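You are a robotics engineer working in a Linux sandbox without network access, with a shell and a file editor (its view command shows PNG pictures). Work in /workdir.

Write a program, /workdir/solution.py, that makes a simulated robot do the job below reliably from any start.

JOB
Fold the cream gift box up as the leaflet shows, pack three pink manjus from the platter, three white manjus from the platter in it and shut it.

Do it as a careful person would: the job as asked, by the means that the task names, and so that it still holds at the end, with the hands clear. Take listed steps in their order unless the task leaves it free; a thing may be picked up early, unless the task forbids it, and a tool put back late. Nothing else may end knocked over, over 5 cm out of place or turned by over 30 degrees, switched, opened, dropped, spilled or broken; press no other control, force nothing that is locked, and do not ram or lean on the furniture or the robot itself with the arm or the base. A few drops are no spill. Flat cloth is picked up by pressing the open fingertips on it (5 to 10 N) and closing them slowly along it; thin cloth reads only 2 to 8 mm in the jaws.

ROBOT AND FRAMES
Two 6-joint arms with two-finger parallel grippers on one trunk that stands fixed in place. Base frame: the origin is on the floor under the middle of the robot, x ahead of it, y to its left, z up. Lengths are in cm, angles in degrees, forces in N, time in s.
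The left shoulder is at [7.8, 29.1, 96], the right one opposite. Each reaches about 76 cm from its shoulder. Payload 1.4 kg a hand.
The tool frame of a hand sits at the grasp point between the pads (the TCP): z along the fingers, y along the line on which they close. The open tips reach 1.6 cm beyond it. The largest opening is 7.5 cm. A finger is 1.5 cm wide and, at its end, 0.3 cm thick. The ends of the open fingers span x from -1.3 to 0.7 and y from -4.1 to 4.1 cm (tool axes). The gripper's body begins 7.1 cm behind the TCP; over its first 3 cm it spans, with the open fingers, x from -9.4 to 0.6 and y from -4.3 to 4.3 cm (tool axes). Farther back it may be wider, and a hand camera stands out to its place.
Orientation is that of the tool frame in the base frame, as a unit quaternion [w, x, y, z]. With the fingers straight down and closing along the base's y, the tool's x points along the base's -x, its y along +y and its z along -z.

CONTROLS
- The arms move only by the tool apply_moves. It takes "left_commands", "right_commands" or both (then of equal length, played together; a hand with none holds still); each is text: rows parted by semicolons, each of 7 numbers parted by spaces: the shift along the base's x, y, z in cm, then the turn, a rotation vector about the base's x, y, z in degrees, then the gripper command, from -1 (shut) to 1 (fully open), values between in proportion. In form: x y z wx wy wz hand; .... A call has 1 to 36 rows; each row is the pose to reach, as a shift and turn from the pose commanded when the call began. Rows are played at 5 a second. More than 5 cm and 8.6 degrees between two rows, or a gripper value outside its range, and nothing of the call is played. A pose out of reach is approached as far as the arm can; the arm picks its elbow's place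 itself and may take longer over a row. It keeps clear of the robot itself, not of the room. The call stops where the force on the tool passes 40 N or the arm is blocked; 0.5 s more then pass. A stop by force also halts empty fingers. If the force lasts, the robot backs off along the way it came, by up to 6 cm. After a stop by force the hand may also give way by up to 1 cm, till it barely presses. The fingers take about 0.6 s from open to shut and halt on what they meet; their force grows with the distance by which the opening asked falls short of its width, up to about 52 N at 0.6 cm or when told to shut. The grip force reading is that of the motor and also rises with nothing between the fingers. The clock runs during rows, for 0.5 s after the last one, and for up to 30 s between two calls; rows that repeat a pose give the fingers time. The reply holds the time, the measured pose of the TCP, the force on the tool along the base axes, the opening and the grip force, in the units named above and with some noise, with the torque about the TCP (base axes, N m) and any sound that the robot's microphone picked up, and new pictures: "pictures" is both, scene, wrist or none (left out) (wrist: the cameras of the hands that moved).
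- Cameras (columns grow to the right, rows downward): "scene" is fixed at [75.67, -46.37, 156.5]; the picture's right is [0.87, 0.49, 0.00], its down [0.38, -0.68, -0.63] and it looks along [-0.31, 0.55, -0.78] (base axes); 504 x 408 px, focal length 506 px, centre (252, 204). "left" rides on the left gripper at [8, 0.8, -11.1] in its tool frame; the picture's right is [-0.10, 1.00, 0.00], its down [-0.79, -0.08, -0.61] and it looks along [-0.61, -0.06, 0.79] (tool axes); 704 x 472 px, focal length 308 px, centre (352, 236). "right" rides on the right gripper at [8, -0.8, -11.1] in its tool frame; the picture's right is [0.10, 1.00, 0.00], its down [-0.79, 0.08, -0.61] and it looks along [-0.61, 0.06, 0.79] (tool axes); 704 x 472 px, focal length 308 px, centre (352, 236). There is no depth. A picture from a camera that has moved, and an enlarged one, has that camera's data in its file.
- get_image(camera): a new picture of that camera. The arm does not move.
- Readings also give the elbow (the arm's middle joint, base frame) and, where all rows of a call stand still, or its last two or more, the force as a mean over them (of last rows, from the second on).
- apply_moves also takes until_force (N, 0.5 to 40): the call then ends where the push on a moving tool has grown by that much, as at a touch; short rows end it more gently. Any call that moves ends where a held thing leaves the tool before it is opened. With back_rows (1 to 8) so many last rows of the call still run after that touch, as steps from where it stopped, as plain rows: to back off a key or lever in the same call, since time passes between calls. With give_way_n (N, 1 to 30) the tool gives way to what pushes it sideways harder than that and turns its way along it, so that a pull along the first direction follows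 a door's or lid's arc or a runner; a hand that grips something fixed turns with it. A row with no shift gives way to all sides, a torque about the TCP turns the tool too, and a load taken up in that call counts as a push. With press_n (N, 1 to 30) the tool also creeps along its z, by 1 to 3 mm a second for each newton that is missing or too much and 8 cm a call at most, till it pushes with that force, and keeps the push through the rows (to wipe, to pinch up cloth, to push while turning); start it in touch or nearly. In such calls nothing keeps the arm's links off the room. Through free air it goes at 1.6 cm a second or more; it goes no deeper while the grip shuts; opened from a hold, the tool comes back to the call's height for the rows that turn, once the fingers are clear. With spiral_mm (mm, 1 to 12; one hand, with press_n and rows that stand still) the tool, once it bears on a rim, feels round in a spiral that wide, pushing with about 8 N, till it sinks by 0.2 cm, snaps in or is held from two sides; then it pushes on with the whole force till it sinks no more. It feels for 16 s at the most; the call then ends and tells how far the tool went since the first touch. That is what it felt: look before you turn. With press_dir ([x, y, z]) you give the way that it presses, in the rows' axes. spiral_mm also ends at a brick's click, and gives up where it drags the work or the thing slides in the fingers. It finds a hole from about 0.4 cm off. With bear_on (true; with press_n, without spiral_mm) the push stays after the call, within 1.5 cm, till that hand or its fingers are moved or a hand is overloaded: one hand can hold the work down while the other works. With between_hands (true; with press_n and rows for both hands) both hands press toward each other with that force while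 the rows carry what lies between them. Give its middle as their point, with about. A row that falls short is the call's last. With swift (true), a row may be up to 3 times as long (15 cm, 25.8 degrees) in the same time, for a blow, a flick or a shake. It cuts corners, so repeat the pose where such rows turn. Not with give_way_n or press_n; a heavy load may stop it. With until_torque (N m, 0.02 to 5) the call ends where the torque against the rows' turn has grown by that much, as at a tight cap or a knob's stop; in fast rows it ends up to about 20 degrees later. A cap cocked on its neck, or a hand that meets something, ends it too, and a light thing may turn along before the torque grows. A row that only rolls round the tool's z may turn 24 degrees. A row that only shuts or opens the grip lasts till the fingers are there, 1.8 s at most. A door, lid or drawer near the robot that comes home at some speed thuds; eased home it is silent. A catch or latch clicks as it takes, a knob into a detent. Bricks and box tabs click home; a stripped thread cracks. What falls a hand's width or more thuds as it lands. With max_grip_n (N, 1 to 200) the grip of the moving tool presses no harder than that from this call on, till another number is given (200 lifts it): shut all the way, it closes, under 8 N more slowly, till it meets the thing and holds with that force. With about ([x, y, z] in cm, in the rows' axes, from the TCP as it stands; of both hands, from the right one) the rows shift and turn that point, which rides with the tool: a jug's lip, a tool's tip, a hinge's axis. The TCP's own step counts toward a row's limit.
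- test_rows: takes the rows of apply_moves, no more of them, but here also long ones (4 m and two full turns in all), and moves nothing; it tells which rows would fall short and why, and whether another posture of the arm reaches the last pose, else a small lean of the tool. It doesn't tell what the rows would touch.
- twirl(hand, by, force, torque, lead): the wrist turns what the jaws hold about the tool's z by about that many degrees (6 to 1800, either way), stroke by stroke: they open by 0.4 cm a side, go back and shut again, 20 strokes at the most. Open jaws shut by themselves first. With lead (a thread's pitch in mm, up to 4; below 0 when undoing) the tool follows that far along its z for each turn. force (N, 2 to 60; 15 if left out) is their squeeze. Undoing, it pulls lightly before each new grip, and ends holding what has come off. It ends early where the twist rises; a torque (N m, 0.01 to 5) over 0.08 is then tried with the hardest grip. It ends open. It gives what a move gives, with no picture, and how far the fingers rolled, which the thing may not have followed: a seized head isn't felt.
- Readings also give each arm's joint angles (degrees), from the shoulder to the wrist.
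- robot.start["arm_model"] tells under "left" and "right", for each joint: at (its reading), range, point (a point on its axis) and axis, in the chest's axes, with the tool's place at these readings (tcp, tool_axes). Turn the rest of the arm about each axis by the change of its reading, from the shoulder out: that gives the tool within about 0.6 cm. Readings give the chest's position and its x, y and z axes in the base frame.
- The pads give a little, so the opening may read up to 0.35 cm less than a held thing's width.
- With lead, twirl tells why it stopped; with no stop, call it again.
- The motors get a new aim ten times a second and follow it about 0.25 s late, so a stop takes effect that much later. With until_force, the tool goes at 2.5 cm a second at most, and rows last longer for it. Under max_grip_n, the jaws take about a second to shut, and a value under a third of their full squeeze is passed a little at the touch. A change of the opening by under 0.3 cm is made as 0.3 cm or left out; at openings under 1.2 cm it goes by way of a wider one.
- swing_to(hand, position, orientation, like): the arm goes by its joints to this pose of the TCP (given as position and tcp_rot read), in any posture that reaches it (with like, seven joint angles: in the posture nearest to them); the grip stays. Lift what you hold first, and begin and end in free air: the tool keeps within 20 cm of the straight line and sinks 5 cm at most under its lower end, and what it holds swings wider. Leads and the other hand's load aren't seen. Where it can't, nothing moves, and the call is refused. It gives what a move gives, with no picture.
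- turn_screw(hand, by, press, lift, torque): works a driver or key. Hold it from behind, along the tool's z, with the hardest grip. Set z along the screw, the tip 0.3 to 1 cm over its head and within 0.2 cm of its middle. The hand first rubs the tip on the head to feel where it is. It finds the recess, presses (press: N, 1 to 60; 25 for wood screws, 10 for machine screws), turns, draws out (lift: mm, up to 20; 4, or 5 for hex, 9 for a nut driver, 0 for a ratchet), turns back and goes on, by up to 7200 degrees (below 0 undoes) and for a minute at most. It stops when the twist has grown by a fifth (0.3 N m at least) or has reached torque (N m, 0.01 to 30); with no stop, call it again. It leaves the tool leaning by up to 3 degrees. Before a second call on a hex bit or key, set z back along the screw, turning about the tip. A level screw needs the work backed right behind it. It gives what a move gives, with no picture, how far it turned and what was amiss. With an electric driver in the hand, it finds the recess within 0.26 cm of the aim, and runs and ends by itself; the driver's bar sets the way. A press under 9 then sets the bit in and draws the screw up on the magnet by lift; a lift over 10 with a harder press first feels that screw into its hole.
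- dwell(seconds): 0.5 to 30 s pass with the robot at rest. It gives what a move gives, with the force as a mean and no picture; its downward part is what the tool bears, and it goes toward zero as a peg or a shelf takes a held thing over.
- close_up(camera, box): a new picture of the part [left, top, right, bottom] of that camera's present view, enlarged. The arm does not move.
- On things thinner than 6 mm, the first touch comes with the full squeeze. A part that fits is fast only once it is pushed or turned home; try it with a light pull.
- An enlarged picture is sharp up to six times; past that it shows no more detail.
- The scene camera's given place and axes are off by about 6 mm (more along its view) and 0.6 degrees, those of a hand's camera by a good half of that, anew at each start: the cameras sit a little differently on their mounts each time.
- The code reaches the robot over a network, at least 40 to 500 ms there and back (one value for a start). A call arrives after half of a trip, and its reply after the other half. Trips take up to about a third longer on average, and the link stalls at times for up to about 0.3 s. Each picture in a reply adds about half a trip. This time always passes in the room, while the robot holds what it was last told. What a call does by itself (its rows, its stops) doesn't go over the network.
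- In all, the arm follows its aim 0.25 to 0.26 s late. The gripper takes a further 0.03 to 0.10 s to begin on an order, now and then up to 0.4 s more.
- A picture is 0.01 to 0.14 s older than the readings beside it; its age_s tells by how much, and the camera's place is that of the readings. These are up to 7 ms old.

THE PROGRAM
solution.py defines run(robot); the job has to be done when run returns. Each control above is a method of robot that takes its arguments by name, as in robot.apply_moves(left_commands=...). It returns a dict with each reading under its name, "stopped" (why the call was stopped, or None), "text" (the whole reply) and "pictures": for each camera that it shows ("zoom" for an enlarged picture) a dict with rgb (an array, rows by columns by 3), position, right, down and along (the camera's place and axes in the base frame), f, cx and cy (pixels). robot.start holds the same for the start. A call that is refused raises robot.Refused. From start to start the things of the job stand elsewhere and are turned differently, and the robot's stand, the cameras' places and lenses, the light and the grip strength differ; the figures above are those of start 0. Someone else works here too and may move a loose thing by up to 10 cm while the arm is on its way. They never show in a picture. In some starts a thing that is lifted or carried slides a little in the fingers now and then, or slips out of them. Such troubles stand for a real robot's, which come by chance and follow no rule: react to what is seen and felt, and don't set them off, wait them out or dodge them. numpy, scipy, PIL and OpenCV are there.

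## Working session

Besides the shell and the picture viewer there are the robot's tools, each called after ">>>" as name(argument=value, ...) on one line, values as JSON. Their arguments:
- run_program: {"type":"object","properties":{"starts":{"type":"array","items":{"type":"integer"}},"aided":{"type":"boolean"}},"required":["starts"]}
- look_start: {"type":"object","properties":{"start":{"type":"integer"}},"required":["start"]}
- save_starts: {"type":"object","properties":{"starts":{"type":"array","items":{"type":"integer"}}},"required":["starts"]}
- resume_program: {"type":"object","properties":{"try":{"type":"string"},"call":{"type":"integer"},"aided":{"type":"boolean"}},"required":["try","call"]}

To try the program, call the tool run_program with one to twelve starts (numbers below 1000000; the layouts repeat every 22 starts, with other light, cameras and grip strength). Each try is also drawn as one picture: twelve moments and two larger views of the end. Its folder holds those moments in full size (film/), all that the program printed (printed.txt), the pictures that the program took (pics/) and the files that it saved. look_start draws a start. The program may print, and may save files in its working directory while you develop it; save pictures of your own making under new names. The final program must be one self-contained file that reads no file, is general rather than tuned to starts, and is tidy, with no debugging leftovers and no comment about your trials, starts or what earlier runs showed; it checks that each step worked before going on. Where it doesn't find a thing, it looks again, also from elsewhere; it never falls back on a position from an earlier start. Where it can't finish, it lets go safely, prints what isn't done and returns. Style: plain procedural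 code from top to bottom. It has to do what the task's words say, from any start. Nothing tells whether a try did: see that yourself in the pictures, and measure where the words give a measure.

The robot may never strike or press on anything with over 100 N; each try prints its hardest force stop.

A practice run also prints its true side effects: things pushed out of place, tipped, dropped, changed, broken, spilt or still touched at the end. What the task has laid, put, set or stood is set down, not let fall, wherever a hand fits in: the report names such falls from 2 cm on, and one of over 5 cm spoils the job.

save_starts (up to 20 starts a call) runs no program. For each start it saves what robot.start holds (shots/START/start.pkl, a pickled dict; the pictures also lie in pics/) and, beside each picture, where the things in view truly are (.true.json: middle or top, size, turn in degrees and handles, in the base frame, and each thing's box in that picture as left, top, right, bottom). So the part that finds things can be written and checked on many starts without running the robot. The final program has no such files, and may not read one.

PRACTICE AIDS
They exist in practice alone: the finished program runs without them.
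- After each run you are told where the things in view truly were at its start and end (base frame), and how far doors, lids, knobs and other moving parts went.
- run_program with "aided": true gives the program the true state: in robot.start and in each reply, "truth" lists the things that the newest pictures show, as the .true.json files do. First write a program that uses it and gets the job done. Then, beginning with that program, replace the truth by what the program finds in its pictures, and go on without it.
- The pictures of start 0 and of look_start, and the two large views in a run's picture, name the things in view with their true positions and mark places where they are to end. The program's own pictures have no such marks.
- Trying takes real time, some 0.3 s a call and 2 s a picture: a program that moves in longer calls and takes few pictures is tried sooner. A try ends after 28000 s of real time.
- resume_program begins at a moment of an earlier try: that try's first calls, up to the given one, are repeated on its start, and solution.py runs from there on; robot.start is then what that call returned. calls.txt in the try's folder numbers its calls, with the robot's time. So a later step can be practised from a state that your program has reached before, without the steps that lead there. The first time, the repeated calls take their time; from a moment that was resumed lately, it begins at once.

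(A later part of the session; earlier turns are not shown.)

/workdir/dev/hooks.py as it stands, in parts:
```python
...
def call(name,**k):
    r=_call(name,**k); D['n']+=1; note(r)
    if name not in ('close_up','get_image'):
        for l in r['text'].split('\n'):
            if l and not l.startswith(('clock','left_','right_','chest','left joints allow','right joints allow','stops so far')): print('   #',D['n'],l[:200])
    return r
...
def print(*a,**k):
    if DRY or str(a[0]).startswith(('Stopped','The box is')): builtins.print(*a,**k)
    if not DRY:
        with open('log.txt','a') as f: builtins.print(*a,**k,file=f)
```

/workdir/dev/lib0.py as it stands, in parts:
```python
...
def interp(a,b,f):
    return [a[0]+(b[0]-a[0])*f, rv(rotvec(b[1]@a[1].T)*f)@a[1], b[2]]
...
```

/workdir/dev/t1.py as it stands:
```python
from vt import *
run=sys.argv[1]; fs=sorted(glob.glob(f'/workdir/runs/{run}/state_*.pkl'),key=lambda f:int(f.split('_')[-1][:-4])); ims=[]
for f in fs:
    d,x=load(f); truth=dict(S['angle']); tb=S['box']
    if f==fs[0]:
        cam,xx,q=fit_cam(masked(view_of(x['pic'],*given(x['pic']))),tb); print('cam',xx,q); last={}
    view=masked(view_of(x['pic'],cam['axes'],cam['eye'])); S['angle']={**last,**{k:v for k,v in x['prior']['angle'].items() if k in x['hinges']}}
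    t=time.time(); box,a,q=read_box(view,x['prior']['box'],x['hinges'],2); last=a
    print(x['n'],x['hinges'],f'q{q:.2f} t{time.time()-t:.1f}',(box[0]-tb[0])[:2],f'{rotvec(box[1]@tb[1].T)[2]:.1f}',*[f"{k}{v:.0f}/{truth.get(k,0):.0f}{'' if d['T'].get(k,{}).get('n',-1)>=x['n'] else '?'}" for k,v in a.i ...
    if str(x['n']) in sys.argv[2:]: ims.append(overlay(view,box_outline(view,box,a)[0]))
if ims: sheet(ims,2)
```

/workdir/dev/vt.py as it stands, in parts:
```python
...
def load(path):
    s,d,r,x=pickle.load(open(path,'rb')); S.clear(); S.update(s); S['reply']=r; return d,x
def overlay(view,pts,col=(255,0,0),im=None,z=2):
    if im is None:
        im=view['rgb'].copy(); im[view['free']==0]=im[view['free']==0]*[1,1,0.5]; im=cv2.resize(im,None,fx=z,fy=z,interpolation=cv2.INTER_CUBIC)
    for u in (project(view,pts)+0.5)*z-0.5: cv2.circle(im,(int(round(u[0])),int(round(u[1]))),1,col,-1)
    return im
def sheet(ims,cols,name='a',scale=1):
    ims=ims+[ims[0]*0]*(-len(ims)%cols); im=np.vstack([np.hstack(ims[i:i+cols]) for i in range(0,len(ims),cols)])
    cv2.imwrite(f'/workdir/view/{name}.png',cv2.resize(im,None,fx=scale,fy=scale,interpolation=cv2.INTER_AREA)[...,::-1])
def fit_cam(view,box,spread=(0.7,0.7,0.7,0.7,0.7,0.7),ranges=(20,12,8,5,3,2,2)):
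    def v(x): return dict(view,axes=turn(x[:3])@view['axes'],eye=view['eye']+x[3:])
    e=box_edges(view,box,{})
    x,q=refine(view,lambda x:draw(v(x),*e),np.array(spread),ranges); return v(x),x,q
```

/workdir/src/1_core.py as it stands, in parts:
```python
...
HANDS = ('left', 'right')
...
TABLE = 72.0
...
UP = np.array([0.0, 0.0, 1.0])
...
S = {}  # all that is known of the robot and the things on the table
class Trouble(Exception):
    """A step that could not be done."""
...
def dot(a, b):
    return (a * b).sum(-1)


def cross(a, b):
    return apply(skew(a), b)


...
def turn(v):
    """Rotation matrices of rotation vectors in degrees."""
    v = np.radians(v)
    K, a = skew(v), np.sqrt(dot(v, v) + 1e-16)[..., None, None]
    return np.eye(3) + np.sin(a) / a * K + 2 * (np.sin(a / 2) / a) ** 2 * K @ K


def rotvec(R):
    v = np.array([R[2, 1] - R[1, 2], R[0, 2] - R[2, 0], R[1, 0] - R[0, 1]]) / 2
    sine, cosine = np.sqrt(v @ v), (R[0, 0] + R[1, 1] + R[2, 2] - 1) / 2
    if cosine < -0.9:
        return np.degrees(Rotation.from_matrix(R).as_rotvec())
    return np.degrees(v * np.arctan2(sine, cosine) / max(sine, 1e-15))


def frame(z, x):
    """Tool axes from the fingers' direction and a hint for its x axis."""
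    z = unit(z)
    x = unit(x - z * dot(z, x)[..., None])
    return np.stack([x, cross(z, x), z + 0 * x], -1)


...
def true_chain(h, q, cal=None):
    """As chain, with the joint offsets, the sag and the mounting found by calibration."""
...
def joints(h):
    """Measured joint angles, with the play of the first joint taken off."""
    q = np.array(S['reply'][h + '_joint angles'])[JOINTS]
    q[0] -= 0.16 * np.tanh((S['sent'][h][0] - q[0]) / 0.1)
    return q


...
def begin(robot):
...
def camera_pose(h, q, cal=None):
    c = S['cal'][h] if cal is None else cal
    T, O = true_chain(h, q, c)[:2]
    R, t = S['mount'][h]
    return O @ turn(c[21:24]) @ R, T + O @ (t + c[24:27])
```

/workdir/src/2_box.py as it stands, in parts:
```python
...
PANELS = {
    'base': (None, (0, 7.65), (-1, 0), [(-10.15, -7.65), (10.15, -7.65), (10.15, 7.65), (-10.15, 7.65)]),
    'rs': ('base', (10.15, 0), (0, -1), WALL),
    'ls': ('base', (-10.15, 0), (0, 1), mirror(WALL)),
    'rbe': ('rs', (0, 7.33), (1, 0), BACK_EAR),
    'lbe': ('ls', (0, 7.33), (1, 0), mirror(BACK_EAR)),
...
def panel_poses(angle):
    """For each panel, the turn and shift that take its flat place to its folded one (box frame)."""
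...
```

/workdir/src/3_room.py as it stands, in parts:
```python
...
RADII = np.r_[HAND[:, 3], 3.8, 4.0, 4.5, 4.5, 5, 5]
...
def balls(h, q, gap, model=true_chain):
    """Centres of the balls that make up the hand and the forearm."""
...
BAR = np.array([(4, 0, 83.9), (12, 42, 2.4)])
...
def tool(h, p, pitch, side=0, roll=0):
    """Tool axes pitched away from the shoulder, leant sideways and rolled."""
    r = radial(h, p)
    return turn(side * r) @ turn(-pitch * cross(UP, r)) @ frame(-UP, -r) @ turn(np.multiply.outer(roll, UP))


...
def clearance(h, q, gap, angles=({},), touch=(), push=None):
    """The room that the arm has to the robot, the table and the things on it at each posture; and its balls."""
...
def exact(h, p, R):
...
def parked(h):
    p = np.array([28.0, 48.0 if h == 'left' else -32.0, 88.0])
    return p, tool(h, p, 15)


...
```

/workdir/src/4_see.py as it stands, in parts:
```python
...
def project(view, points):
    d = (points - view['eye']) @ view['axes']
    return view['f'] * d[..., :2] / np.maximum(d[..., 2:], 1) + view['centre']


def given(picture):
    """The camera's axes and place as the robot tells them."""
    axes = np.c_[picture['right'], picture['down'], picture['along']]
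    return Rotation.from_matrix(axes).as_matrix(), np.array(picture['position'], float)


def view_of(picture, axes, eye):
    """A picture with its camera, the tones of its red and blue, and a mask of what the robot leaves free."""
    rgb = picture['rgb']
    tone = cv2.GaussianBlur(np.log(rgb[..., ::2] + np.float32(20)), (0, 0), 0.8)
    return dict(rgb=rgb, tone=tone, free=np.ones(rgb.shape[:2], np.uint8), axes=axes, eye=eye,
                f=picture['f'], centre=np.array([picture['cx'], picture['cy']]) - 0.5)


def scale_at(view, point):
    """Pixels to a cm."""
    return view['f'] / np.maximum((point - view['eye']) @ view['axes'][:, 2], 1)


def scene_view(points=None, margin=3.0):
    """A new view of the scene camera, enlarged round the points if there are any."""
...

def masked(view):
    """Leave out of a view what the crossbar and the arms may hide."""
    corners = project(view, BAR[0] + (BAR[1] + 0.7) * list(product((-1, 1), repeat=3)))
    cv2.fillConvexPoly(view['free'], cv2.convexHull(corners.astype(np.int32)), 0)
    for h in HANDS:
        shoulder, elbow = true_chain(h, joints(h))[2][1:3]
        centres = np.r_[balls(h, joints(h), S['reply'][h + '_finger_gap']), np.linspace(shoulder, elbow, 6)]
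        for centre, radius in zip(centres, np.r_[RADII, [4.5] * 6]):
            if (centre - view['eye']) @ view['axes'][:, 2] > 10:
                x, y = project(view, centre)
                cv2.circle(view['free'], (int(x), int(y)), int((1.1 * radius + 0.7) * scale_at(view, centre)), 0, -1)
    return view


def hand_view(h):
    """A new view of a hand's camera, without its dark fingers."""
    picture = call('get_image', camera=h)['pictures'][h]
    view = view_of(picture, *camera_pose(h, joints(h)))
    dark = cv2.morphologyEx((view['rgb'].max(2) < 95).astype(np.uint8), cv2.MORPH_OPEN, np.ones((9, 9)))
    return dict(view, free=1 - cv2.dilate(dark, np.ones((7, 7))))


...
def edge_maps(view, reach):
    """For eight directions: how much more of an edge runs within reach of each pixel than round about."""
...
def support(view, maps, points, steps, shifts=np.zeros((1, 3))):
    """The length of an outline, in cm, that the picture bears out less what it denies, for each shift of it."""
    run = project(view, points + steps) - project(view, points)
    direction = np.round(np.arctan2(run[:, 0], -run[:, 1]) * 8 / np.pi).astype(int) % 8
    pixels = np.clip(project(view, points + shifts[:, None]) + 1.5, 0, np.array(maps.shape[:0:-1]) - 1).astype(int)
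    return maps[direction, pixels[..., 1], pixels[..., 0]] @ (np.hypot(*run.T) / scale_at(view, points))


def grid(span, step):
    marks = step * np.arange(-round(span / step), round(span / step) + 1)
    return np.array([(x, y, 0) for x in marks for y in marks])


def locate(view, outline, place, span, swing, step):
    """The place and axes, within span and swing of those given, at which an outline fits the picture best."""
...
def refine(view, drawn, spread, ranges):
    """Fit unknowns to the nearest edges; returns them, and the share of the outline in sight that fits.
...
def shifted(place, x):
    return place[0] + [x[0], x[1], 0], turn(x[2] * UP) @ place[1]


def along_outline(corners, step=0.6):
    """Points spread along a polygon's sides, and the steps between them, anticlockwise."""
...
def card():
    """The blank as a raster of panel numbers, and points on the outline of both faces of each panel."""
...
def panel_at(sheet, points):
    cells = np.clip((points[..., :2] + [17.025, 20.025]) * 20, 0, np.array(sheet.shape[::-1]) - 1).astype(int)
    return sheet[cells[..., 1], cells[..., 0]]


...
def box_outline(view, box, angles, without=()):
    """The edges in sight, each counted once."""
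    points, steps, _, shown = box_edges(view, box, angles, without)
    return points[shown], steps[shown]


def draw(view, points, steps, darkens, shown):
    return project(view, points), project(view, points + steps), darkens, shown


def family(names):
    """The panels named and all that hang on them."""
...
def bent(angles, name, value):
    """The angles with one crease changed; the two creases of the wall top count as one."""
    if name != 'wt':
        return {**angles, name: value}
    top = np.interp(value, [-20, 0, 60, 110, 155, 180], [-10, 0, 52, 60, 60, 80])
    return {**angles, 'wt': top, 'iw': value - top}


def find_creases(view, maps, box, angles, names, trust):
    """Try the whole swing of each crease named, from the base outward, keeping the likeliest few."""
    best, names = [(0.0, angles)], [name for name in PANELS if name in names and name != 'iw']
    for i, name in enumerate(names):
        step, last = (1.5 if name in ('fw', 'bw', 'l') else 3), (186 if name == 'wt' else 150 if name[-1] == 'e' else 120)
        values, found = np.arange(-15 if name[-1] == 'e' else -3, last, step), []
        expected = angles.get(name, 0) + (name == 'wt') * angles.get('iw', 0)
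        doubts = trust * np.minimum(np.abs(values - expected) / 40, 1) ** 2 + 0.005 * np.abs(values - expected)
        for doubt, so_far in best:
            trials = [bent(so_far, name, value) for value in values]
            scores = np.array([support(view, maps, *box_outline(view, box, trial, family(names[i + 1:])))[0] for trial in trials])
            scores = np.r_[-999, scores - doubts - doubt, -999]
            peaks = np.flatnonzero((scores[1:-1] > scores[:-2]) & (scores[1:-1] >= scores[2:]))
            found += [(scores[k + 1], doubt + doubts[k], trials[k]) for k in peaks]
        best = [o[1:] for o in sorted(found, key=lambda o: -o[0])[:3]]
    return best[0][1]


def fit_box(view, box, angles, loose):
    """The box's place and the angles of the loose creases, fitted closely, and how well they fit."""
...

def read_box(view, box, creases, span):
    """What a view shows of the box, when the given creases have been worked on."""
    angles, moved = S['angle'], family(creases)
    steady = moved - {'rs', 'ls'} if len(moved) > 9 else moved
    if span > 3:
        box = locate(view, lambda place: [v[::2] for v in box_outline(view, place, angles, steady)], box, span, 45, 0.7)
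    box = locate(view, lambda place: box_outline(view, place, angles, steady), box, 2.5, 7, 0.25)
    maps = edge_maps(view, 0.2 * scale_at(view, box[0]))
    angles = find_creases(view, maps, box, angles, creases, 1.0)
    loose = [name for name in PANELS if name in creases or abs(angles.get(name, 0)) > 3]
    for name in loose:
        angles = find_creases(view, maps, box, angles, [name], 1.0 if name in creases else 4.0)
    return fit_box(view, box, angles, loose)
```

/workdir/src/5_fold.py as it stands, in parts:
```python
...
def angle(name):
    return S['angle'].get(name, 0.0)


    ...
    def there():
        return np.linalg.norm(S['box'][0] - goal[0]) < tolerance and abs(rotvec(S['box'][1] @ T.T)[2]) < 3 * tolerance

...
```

```bash
cd /workdir
python3 - <<'E'
import re
p='/workdir/src/4_see.py'; s=open(p).read()
s=s.replace('''def masked(view):
    """Leave out of a view what the crossbar and the arms may hide."""
    corners = project(view, BAR[0] + (BAR[1] + 0.7) * list(product((-1, 1), repeat=3)))
    cv2.fillConvexPoly(view['free'], cv2.convexHull(corners.astype(np.int32)), 0)
    for h in HANDS:
        shoulder, elbow = true_chain(h, joints(h))[2][1:3]
        centres = np.r_[balls(h, joints(h), S['reply'][h + '_finger_gap']), np.linspace(shoulder, elbow, 6)]
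        for centre, radius in zip(centres, np.r_[RADII, [4.5] * 6]):
            if (centre - view['eye']) @ view['axes'][:, 2] > 10:
                x, y = project(view, centre)
                cv2.circle(view['free'], (int(x), int(y)), int((1.1 * radius + 0.7) * scale_at(view, centre)), 0, -1)
    return view
''','''def masked(view, postures=None):
    """Leave out of a view what the crossbar and the arms may hide."""
    free = np.ones_like(view['free'])
    corners = project(view, BAR[0] + (BAR[1] + 0.7) * list(product((-1, 1), repeat=3)))
    cv2.fillConvexPoly(free, cv2.convexHull(corners.astype(np.int32)), 0)
    for h, q in (postures or {h: joints(h) for h in HANDS}).items():
        shoulder, elbow = true_chain(h, q)[2][1:3]
        centres = np.r_[balls(h, q, S['reply'][h + '_finger_gap']), np.linspace(shoulder, elbow, 6)]
        for centre, radius in zip(centres, np.r_[RADII, [4.5] * 6]):
            if (centre - view['eye']) @ view['axes'][:, 2] > 10:
                x, y = project(view, centre)
                cv2.circle(free, (int(x), int(y)), int((1.1 * radius + 0.7) * scale_at(view, centre)), 0, -1)
    return dict(view, free=free)


def sample(view, layer, points):
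    """A layer of the view at the pixels that show the points; zero outside the picture."""
    pixels = project(view, points).astype(np.float32)
    return cv2.remap(view[layer], pixels.reshape(-1, pixels.shape[-2], 2), None, cv2.INTER_NEAREST).astype(float)
''')
s=s.replace('''    picture = call('get_image', camera=h)['pictures'][h]
    view = view_of(picture, *camera_pose(h, joints(h)))
    dark = cv2.morphologyEx((view['rgb'].max(2) < 95).astype(np.uint8), cv2.MORPH_OPEN, np.ones((9, 9)))
    return dict(view, free=1 - cv2.dilate(dark, np.ones((7, 7))))
''','''    picture = call('get_image', camera=h)['pictures'][h]
    view = view_of(picture, *camera_pose(h, joints(h)))
    dark = cv2.morphologyEx((view['rgb'].max(2) < 95).astype(np.uint8), cv2.MORPH_OPEN, np.ones((9, 9)))
    return dict(view, free=1 - cv2.dilate(dark, np.ones((7, 7))), hand=h, joints=joints(h))
''')
s=s.replace("top = np.interp(value, [-20, 0, 60, 110, 155, 180], [-10, 0, 52, 60, 60, 80])","top = np.interp(value, [-20, 0, 70, 150, 180], [-10, 0, 66, 66, 80])")
s=s.replace("doubts = trust * np.minimum(np.abs(values - expected) / 40, 1) ** 2 + 0.005 * np.abs(values - expected)",
"doubts = trust * np.interp(np.abs(values - expected), [3, 12, 40, 180], [0, 0.5, 1, 1.3])")
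s=s.replace('''    steady = moved - {'rs', 'ls'} if len(moved) > 9 else moved
    if span > 3:
        box = locate(view, lambda place: [v[::2] for v in box_outline(view, place, angles, steady)], box, span, 45, 0.7)
    box = locate(view, lambda place: box_outline(view, place, angles, steady), box, 2.5, 7, 0.25)
''','''    if span > 3:
        box = locate(view, lambda place: [v[::2] for v in box_outline(view, place, angles, moved)], box, span, 60, 0.7)
    box = locate(view, lambda place: box_outline(view, place, angles, moved), box, 2.5, 7, 0.25)
''')
s+='''

def corners_of(box, angles=None):
    """All corners of the card, were the box at the given place."""
    poses = panel_poses(S['angle'] if angles is None else angles)
    corners = np.concatenate([np.c_[PANELS[k][3], np.zeros(len(PANELS[k][3]))] @ R.T + t for k, (R, t) in poses.items()])
    return box[0] + corners @ box[1].T


def look(*creases):
    """Find the box and the angles of its creases anew: where it should be, else round about."""
    found = []
    for attempt in range(4):
        if attempt > 1:
            choose_rests(attempt - 1)
        box = S['box']
        if attempt:
            view, rough = scene_view(), S['box']
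            box = locate(view, lambda place: [v[::2] for v in box_outline(view, place, S['angle'], family(creases))],
                         rough, 12 + 6 * attempt, 60, 0.7)
        view = scene_view(np.r_[corners_of(box), corners_of(box, {**S['angle'], **dict.fromkeys(creases, 0)})])
        found.append(read_box(view, box, creases))
        seen('look', view, creases, found[-1])  #D
        box, angles, fit = max(found, key=lambda o: o[2])
        if fit > (0.68, 0.6, 0.55, 0.45)[attempt]:
            for manju in filter(packed, S['manjus']):
                manju['at'] = box[0] + box[1] @ S['box'][1].T @ (manju['at'] - S['box'][0])
            S['box'], S['angle'] = box, angles
            return
    raise Trouble('the box is not to be seen')


def confirm_box():
    """Make sure, shortly before touching it, that the box is still where it was seen."""
    view = scene_view(corners_of(S['box']))
    outline = box_outline(view, S['box'], S['angle'])
    box, _, fit = fit_box(view, S['box'], S['angle'], [])
    seen('confirm', view, (), (box, S['angle'], fit))  #D
    if sample(view, 'free', outline[0]).sum() > 60 and (fit < 0.45 or np.abs(corners_of(box) - corners_of(S['box'])).max() > 0.7):
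        raise Trouble('the box has been moved')


# ---------------------------------------------------------------- seeing the platter and the manjus
PLATTER = np.array([7.0, 11.0, 0.4])
MANJU = np.array([(1.9, -1.4), (2.1, -1.1), (2.24, -0.75), (2.3, -0.35), (2.28, 0), (2.17, 0.35), (1.95, 0.7),
                  (1.6, 1.0), (1.15, 1.23), (0.6, 1.37), (0, 1.4)])


def packed(manju):
    x, y, z = (manju['at'] - S['box'][0]) @ S['box'][1]
    return abs(x) < 9 and abs(y) < 6.5 and z < 2.6 and angle('wt') > 60


def pinkness(rgb):
    return (rgb[..., 0] + rgb[..., 2] - 2 * rgb[..., 1]) / (rgb.sum(-1) + 30)


def platter_edges(view, place):
    """The platter's outline: its foot on the camera's side and its top on the others."""
    points, steps = (np.array(v) @ place[1].T for v in zip(*along_outline(PLATTER[:2] * [(1, 1), (-1, 1), (-1, -1), (1, -1)])))
    far = dot(cross(steps, UP), view['eye'] - place[0] - points) < 0
    return place[0] + points + np.outer(far, 2 * PLATTER[2] * UP), -steps


def find_platter(view, place, span, swing):
    place = locate(view, lambda place: platter_edges(view, place), place, span, swing, 0.5)
    everywhere = np.ones(len(platter_edges(view, place)[0]), bool)
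    x, fit = refine(view, lambda x: draw(view, *platter_edges(view, shifted(place, x)), everywhere, everywhere),
                    np.array([0.5, 0.5, 2]), (6, 3, 2))
    if fit > 0.5:
        centre, axes = shifted(place, x)
        S['things']['platter'] = centre + PLATTER[2] * UP, axes, PLATTER
    return fit > 0.5


def manju_edges(view, centre):
    """The outline of a manju as the camera sees it."""
    axes = frame(centre - view['eye'], view['axes'][:, 0])
    around = turn(np.outer(np.arange(0, 360, 9), UP))[..., 0] @ axes.T
    level = np.hypot(around[:, 0], around[:, 1]) + 1e-6
    radius, height = MANJU[np.argmax(np.c_[level, around[:, 2]] @ MANJU.T, 1)].T
    return centre + around * [1, 1, 0] * (radius / level)[:, None] + np.outer(height, UP), 0.025 * 14 * cross(around, axes[:, 2])


def resting(view, point):
    """Where on the line of sight through a point a manju's middle is when it lies on what is there."""
    def at(height):
        return point + (view['eye'] - point) * (TABLE + height + 1.4 - point[2]) / (view['eye'] - point)[2]

    centre, axes, half = S['things']['platter']
    if np.all(np.abs((at(0.8) - centre) @ axes)[:2] < half[:2] + 0.5):
        return at(0.8)
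    return at(0.3 if panel_at(card()[0], (at(0.3) - S['box'][0]) @ S['box'][1]) != 255 else 0)


def find_manjus(view, centre, span):
    """The manjus that a view shows round a point, the clearest first."""
    maps, found = edge_maps(view, max(1.5, 0.2 * scale_at(view, centre))), []
    tile = min(span, 4)
    shifts = grid(tile, 0.2)
    middles = centre + grid(2 * tile * np.ceil((span - tile) / tile / 2), 2 * tile)
    scores = np.concatenate([support(view, maps, *manju_edges(view, middle), shifts) for middle in middles])
    places = (middles[:, None] + shifts).reshape(-1, 3)
    while scores.max() > 4.0:
        place, score = places[scores.argmax()], scores.max()
        scores = scores * (np.linalg.norm(places - place, axis=1) > 3)
        top = sample(view, 'rgb', place + 1.2 * UP + grid(0.9, 0.3))[0]
        colour, unknown = np.median(top, 0), np.zeros(40, bool)
        if colour.min() > 0.45 * colour.max() > 45 and top[:, 1].std() < 0.15 * colour[1]:
            x, fit = refine(view, lambda x: draw(view, *manju_edges(view, place + [*x, 0]), unknown, ~unknown),
                            np.array([0.3, 0.3]), (3, 2))
            found.append(dict(colour='pink' if pinkness(colour) > 0.06 else 'white', at=resting(view, place + [*x, 0])))
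            found[-1].update(score=score, rgb=colour, fit=fit)  #D
    return found
'''
s=s.replace('''def read_box(view, box, creases, span):
    """What a view shows of the box, when the given creases have been worked on."""
    angles, moved = S['angle'], family(creases)
    if span > 3:
        box = locate(view, lambda place: [v[::2] for v in box_outline(view, place, angles, moved)], box, span, 60, 0.7)
''','''def read_box(view, box, creases):
    """What a view shows of the box, when the given creases have been worked on."""
    angles, moved = S['angle'], family(creases)
''')
open(p,'w').write(s)
p='/workdir/src/6_pack.py'; s=open(p).read()
s=re.sub(r"def packed\(manju\):.*?\n\n\n","",s,count=1,flags=re.S); open(p,'w').write(s)
E
sed -i "s/x\['hinges'\],2)/x['hinges'])/" dev/t1.py
cat > dev/t2.py <<'E'
from vt import *
ims=[]
for k in range(22):
    st=pickle.load(open(f'/workdir/shots/{k}/start.pkl','rb')); T=json.load(open(f'/workdir/shots/{k}/pics/000_scene.true.json'))['things']
    class R: start=st
    S.clear(); begin(R); pic=st['pictures']['scene']; view=masked(view_of(pic,*given(pic))); t=time.time()
    b=[x for x in T if x['name']=='cream gift box'][0]; tb=np.array([*b['centre'][:2],72.0]),turn(b['yaw']*UP)
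    box=locate(view,lambda place:[v[::3] for v in box_outline(view,place,{})],(np.array([42.,10,72]),turn(-45*UP)),25,90,0.7); t1=time.time()-t
    box,_,q=read_box(view,box,())
    cam,x,q2=fit_cam(dict(view),tb,ranges=(8,5,3,2)); S['box']=tb
    pts=np.array([50,0,74.5])+grid(45,0.7); c=sample(cam,'rgb',pts)[0]; pk=pts[(pinkness(c)>0.1)&(c[:,2]>0.95*c[:,1])&(c[:,0]>120)]
    seed=np.median(pk,0)*[1,1,0]+72*UP; ok=find_platter(cam,(seed,tb[1]),9,90)
    c,A,_=S['things']['platter']; M=find_manjus(cam,c+1.8*UP,20)
    tm=[x for x in T if 'manju' in x['name']]
    err=[min(np.linalg.norm(m['at']-x['centre']) for x in tm if m['colour'] in x['name']) for m in M]
    print(k,f't{t1:.0f}/{time.time()-t:.0f}',(box[0]-tb[0])[:2].round(1),f'{rotvec(box[1]@tb[1].T)[2]:.1f} q{q:.2f}/{q2:.2f}',len(pk),ok,(c-np.mean([x['centre'] for x in tm],0))[:2].round(1),f'{rotvec(A)[2]:.1f}',len(M),np.round(err,1),np.round([m['score'] for m in M],0),'pk %.2f %.2f'%(min(pinkness(m['rgb']) for m in M if m['colour']=='pink'),max(pinkness(m['rgb']) for m in M if m['colour']=='white')))
E
cd dev; OMP_NUM_THREADS=1 python3 t2.py
```

```text
0 t2/3 [0.9 1.6] 0.3 q0.78/0.96 84 True [0.1 0.1] -44.7 6 [0.1 0.2 0.1 0.2 0.2 0.2] [9. 9. 9. 9. 9. 9.] pk 0.10 0.00
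1 t2/3 [-0.4  1.1] -0.2 q0.96/0.96 70 True [-0.2  0.1] -45.2 6 [0.1 0.  0.1 0.  0.1 0. ] [9. 9. 9. 9. 9. 9.] pk 0.08 -0.01
2 t3/4 [-0.3 -0.4] 0.1 q0.97/0.97 74 True [-0.1  0.2] -45.2 6 [0.1 0.2 0.2 0.3 0.3 0.2] [9. 9. 9. 8. 8. 8.] pk 0.08 -0.01
3 t2/3 [0.3 0.5] -0.7 q0.91/0.97 61 True [-0.   0.2] -44.9 6 [0.1 0.1 0.1 0.1 0.1 0.2] [9. 9. 9. 8. 8. 7.] pk 0.06 0.00
4 t2/4 [-1.1  0.2] -0.2 q0.88/0.91 74 True [0.1 0.4] -44.7 6 [0.3 0.1 0.2 0.1 0.2 0.3] [9. 9. 9. 9. 8. 8.] pk 0.08 -0.01
5 t2/3 [ 0.4 -0.7] 0.3 q0.96/0.97 70 True [-0.   0.3] -44.8 6 [0.1 0.1 0.1 0.6 0.9 0.9] [9. 9. 8. 6. 6. 5.] pk 0.06 -0.01
6 t2/4 [0.3 1.5] 0.2 q0.67/0.98 64 True [0.1 0.3] -44.9 6 [0.1 0.2 0.  0.2 0.2 0.3] [9. 9. 9. 8. 8. 8.] pk 0.08 0.00
7 t2/3 [-1.   0.3] -0.0 q0.88/0.89 96 True [-0.1  0.2] -45.1 6 [0.  0.  0.1 0.2 0.5 0. ] [9. 9. 8. 7. 7. 7.] pk 0.08 -0.01
8 t2/4 [-1.3  1.5] -0.2 q0.79/0.96 81 True [-0.1  0.2] -45.4 6 [0.1 0.1 0.  0.8 0.9 0.5] [9. 8. 8. 5. 5. 5.] pk 0.07 -0.02
9 t2/4 [-0.3 -2.2] 1.0 q0.58/0.95 71 True [-0.   0.3] -45.1 6 [0.  0.2 0.  0.1 0.1 0.1] [9. 9. 9. 9. 9. 8.] pk 0.08 -0.01
10 t2/4 [-0.6  1.2] 0.4 q0.84/0.94 103 True [0.1 0.3] -45.0 6 [0.1 0.1 0.2 0.2 0.9 0.8] [9. 9. 8. 7. 5. 5.] pk 0.08 0.01
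11 t2/4 [0.3 0. ] -0.4 q0.93/0.93 93 True [-0.1  0.2] -44.9 6 [0.1 0.1 0.1 0.7 1.  0.8] [9. 8. 7. 6. 5. 4.] pk 0.07 0.00
12 t3/4 [-0.3 -1.8] -0.2 q0.84/0.94 83 True [0.  0.3] -44.9 6 [0.2 0.1 0.1 0.1 0.3 0.1] [9. 9. 8. 8. 7. 7.] pk 0.08 -0.00
13 t3/4 [-0.4 -0.5] -0.6 q0.80/0.95 91 True [0.  0.4] -44.8 6 [0.1 0.2 0.2 0.1 0.  0.3] [9. 9. 9. 8. 7. 7.] pk 0.08 -0.00
14 t3/4 [-0.5 -1.7] -0.5 q0.82/1.00 85 True [0.  0.2] -45.0 6 [0.  0.  0.1 0.2 0.1 0.2] [9. 9. 9. 8. 8. 8.] pk 0.09 -0.00
15 t2/4 [ 1.  -0.5] -0.3 q0.95/0.95 86 True [0.  0.3] -44.8 6 [0.1 0.2 0.1 0.3 0.3 0.2] [9. 9. 9. 9. 8. 8.] pk 0.09 -0.01Traceback (most recent call last):
  File "/workdir/dev/t2.py", line 16, in <module>
    print(k,f't{t1:.0f}/{time.time()-t:.0f}',(box[0]-tb[0])[:2].round(1),f'{rotvec(box[1]@tb[1].T)[2]:.1f} q{q:.2f}/{q2:.2f}',len(pk),ok,(c-np.mean([x['centre'] for x in tm],0))[:2].round(1),f'{rotvec(A)[2]:.1f}',len(M),np.round(err,1),np.round([m['score'] for m in M],0),'pk %.2f %.2f'%(min(pinkness(m['rgb']) for m in M if m['colour']=='pink'),max(pinkness(m['rgb']) for m in M if m['colour']=='white')))
                                                                                                                                                                                                                                                                                                ~~~^^^^^^^^^^^^^^^^^^^^^^^^^^^^^^^^^^^^^^^^^^^^^^^^^^^^^^
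ValueError: min() iterable argument is empty
```

```bash
cd /workdir; sed -i "s/pinkness(colour) > 0.06/pinkness(colour) > 0.035/" src/4_see.py; cd dev; sed -i 's/for k in range(22):/for k in map(int,sys.argv[1:]):/' t2.py; cat >> t2.py <<'E'
    im=overlay(cam,np.concatenate([manju_edges(cam,np.array(x['centre']))[0] for x in tm]),(0,255,0),z=6); im=overlay(cam,np.concatenate([manju_edges(cam,m['at'])[0] for m in M]),im=im,z=6)
    u=(project(cam,c)*6).astype(int); ims.append(np.pad(im,((400,400),(400,400),(0,0)))[u[1]+150:u[1]+650,u[0]+50:u[0]+750])
sheet(ims[:4],2)
E
OMP_NUM_THREADS=1 python3 t2.py 11 16 8 17 18 19 20 21
```

```text
11 t2/3 [0.3 0. ] -0.4 q0.93/0.93 93 True [-0.1  0.2] -44.9 6 [0.1 0.1 0.1 0.7 1.  0.8] [9. 8. 7. 6. 5. 4.] pk 0.07 0.00
16 t2/3 [-1.7  0.8] -0.1 q0.65/0.80 83 True [-0.1  0.3] -45.3 6 [0.1 0.1 0.1 0.5 8.9 0.8] [9. 9. 8. 7. 5. 4.] pk 0.05 0.03
8 t2/3 [-1.3  1.5] -0.2 q0.79/0.96 81 True [-0.1  0.2] -45.4 6 [0.1 0.1 0.  0.8 0.9 0.5] [9. 8. 8. 5. 5. 5.] pk 0.07 -0.02
17 t3/4 [-0.   0.6] 0.6 q0.60/1.00 90 True [0.2 0.3] -44.8 6 [0.1 0.2 0.1 0.3 0.3 0.2] [9. 9. 8. 8. 8. 7.] pk 0.08 -0.00
18 t3/4 [0.2 0.2] 0.3 q0.84/0.88 44 True [-0.1  0.4] -44.8 6 [0.2 0.2 0.  0.2 0.2 0.2] [9. 9. 8. 7. 6. 6.] pk 0.05 -0.01
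19 t3/4 [-0.2  0.1] 0.1 q0.97/0.98 89 True [0.  0.4] -44.9 6 [0.  0.1 0.  0.1 0.3 0.1] [9. 9. 8. 7. 6. 6.] pk 0.09 -0.01
20 t3/4 [-0.9  0.9] 1.5 q0.76/0.85 95 True [0.  0.2] -44.9 6 [0.1 0.1 0.1 0.1 0.8 0.7] [9. 9. 8. 6. 5. 4.] pk 0.08 -0.01
21 t2/3 [-0.5  0.8] 0.2 q0.99/0.99 65 True [-0.1  0.3] -45.3 6 [0.2 0.2 0.4 0.1 0.1 0.2] [9. 9. 9. 8. 8. 8.] pk 0.07 -0.01
```

View /workdir/view/a.png

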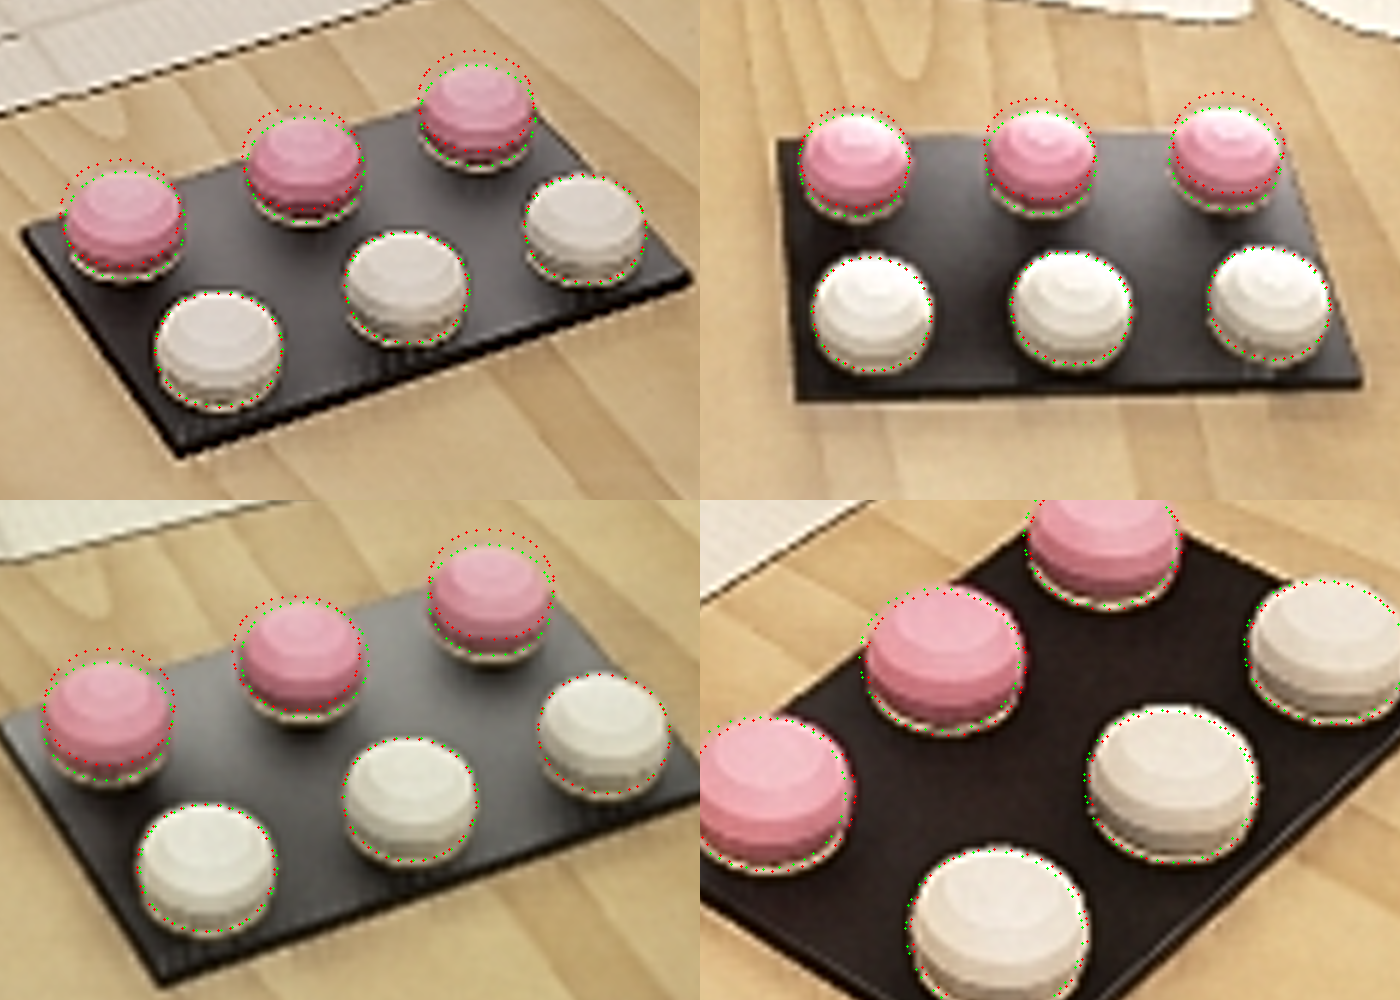

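```bash
cd /workdir; python3 - <<'E'
p='/workdir/src/4_see.py'; s=open(p).read()
s=s.replace("top = sample(view, 'rgb', place + 1.2 * UP + grid(0.9, 0.3))[0]\n        colour, unknown = np.median(top, 0), np.zeros(40, bool)",
"top = sample(view, 'rgb', place + 0.3 * UP + grid(0.9, 0.3))[0]\n        colour, upper = np.median(top, 0), manju_edges(view, place)[0][:, 2] > place[2] - 0.9")
s=s.replace("place + [*x, 0]), unknown, ~unknown),\n                            np.array([0.3, 0.3]), (3, 2))","place + [*x, 0]), upper & False, upper),\n                            np.array([0.5, 0.5]), (5, 3, 2))")
s=s.replace("0.025 * 14 * cross","0.35 * cross")
open(p,'w').write(s)
E
cd dev; OMP_NUM_THREADS=1 python3 t2.py 11 16 8 5 10 18 20 3 2
```

```text
11 t2/3 [0.3 0. ] -0.4 q0.93/0.93 93 True [-0.1  0.2] -44.9 6 [0.  0.1 0.1 0.4 0.8 0.6] [9. 8. 7. 6. 5. 4.] pk 0.09 0.00
16 t2/3 [-1.7  0.8] -0.1 q0.65/0.80 83 True [-0.1  0.3] -45.3 6 [0.2 0.2 0.1 0.2 0.8 0.4] [9. 9. 8. 7. 5. 4.] pk 0.06 -0.01
8 t2/3 [-1.3  1.5] -0.2 q0.79/0.96 81 True [-0.1  0.2] -45.4 6 [0.1 0.1 0.  0.2 0.8 0.2] [9. 8. 8. 5. 5. 5.] pk 0.09 -0.02
5 t2/3 [ 0.4 -0.7] 0.3 q0.96/0.97 70 True [-0.   0.3] -44.8 6 [0.  0.1 0.1 0.1 0.8 0.8] [9. 9. 8. 6. 6. 5.] pk 0.08 -0.01
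10 t2/3 [-0.6  1.2] 0.4 q0.84/0.94 103 True [0.1 0.3] -45.0 6 [0.2 0.1 0.1 0.2 0.6 0.5] [9. 9. 8. 7. 5. 5.] pk 0.10 0.01
18 t3/4 [0.2 0.2] 0.3 q0.84/0.88 44 True [-0.1  0.4] -44.8 6 [0.2 0.2 0.2 0.2 0.2 0.2] [9. 9. 8. 7. 6. 6.] pk 0.07 -0.02
20 t2/3 [-0.9  0.9] 1.5 q0.76/0.85 95 True [0.  0.2] -44.9 6 [0.2 0.  0.  0.1 0.6 0.4] [9. 9. 8. 6. 5. 4.] pk 0.10 -0.01
3 t2/4 [0.3 0.5] -0.7 q0.91/0.97 61 True [-0.   0.2] -44.9 6 [0.2 0.2 0.2 0.1 0.1 0.1] [9. 9. 9. 8. 8. 7.] pk 0.07 0.00
2 t3/4 [-0.3 -0.4] 0.1 q0.97/0.97 74 True [-0.1  0.2] -45.2 6 [0.1 0.1 0.1 0.1 0.1 0.1] [9. 9. 9. 8. 8. 8.] pk 0.09 -0.01
```

```bash
cd /workdir; tail -75 src/4_see.py | head -20; grep -n "reach_of\|parked\|look(" src/*.py | cut -c1-150
```

```text
        raise Trouble('the box has been moved')


# ---------------------------------------------------------------- seeing the platter and the manjus
PLATTER = np.array([7.0, 11.0, 0.4])
MANJU = np.array([(1.9, -1.4), (2.1, -1.1), (2.24, -0.75), (2.3, -0.35), (2.28, 0), (2.17, 0.35), (1.95, 0.7),
                  (1.6, 1.0), (1.15, 1.23), (0.6, 1.37), (0, 1.4)])


def packed(manju):
    x, y, z = (manju['at'] - S['box'][0]) @ S['box'][1]
    return abs(x) < 9 and abs(y) < 6.5 and z < 2.6 and angle('wt') > 60


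def pinkness(rgb):
    return (rgb[..., 0] + rgb[..., 2] - 2 * rgb[..., 1]) / (rgb.sum(-1) + 30)


def platter_edges(view, place):
    """The platter's outline: its foot on the camera's side and its top on the others."""
src/3_room.py:208:    for via, height in product(([], [exact(h, *parked(h))]), (0, 8, 12, 17, 23)):
src/3_room.py:227:def parked(h):
src/3_room.py:234:        if np.linalg.norm(aim(h)[0] - parked(h)[0]) > 1:
src/3_room.py:235:            travel(h, *parked(h))
src/4_see.py:275:def look(*creases):
src/5_fold.py:19:        look(*hinges)
src/5_fold.py:155:def reach_of(box):
src/5_fold.py:165:    corners = reach_of((np.zeros(3), T))
src/6_pack.py:178:    look('l', 'lf')
```

```bash
cd /workdir/dev; cat > t3.py <<'E'
from vt import *
C=[(28,-32,88,15),(24,-44,88,15),(27,-20,92,10),(20,-50,80,20),(6,-56,90,15),(24,-30,97,0),(22,-14,92,15),(14,-52,100,20)]
for k in range(22):
    st=pickle.load(open(f'/workdir/shots/{k}/start.pkl','rb'))
    class R: start=st
    S.clear(); begin(R); pic=st['pictures']['scene']; view=view_of(pic,*given(pic)); T=turn(-45*UP)
    pts=np.array([(u,v,z) for u in range(-4,58,3) for v in range(20,66,3) for z in (72,77)])@T.T; out=[]
    f0=sample(masked(view,{'left':exact('left',*parked('left'))}),'free',pts).mean()
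    for c in C:
        p=np.array(c[:3],float); q=exact('right',p,tool('right',p,c[3]))
        out.append('--' if q is None else '%2.0f'%(100*(f0-sample(masked(view,{'right':q,'left':exact('left',*parked('left'))}),'free',pts).mean()))+('!' if k==0 and clearance('right',q[None],7.5)[0][0]<1 else ''))
    print(k,view['eye'].round(),'%.0f'%(100-100*f0),*out)
E
OMP_NUM_THREADS=1 python3 t3.py
```

```text
0 [ 76. -46. 156.] 0  0  0  0  0!  0  0  0  0
1 [ 79. -48. 162.] 0  0  0  0  0  0  0  0  0
2 [ 52. -72. 139.] 1  4  0  7  0  0  2  1  0
3 [ 82. -58. 152.] 0  0  0  0  0  0  0  0  0
4 [ 61. -58. 145.] 2  0  0  1  0  0  0  0  0
5 [ 79. -97. 155.] 0  0  0  1  0  0  0  0  0
6 [ 49. -70. 147.] 1  3  0  9  0  0  8  3  0
7 [ 93. -83. 171.] 0  0  0  0  0  0  0  0  0
8 [ 87. -97. 154.] 0  0  0  0  0  0  0  0  0
9 [ 74. -52. 161.] 1  0  0  0  0  0  0  0  0
10 [ 84. -70. 137.] 0  0  0  0  0  0  0  0  0
11 [  83. -102.  155.] 0  0  0  1  0  0  0  0  0
12 [ 64. -61. 143.] 2  0  0  0  0  0  0  0  0
13 [ 59. -63. 139.] 1  0  0  2  0  0  0  0  0
14 [ 66. -63. 146.] 1  0  0  0  0  0  0  0  0
15 [ 87. -49. 149.] 0  0  0  0  0  0  0  0  0
16 [ 96. -65. 139.] 0  0  0  0  0  0  0  0  0
17 [ 47. -82. 137.] 1 11  0  9  0  0  5  2  0
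18 [ 74. -53. 136.] 2  0  0  0  0  0  0  0  0
19 [ 67. -70. 135.] 0  0  0  0  0  0  0  0  0
20 [ 98. -83. 160.] 0  0  0  0  0  0  0  0  0
21 [ 60. -70. 196.] 1  0  0  4  0  0  0  1  0
```

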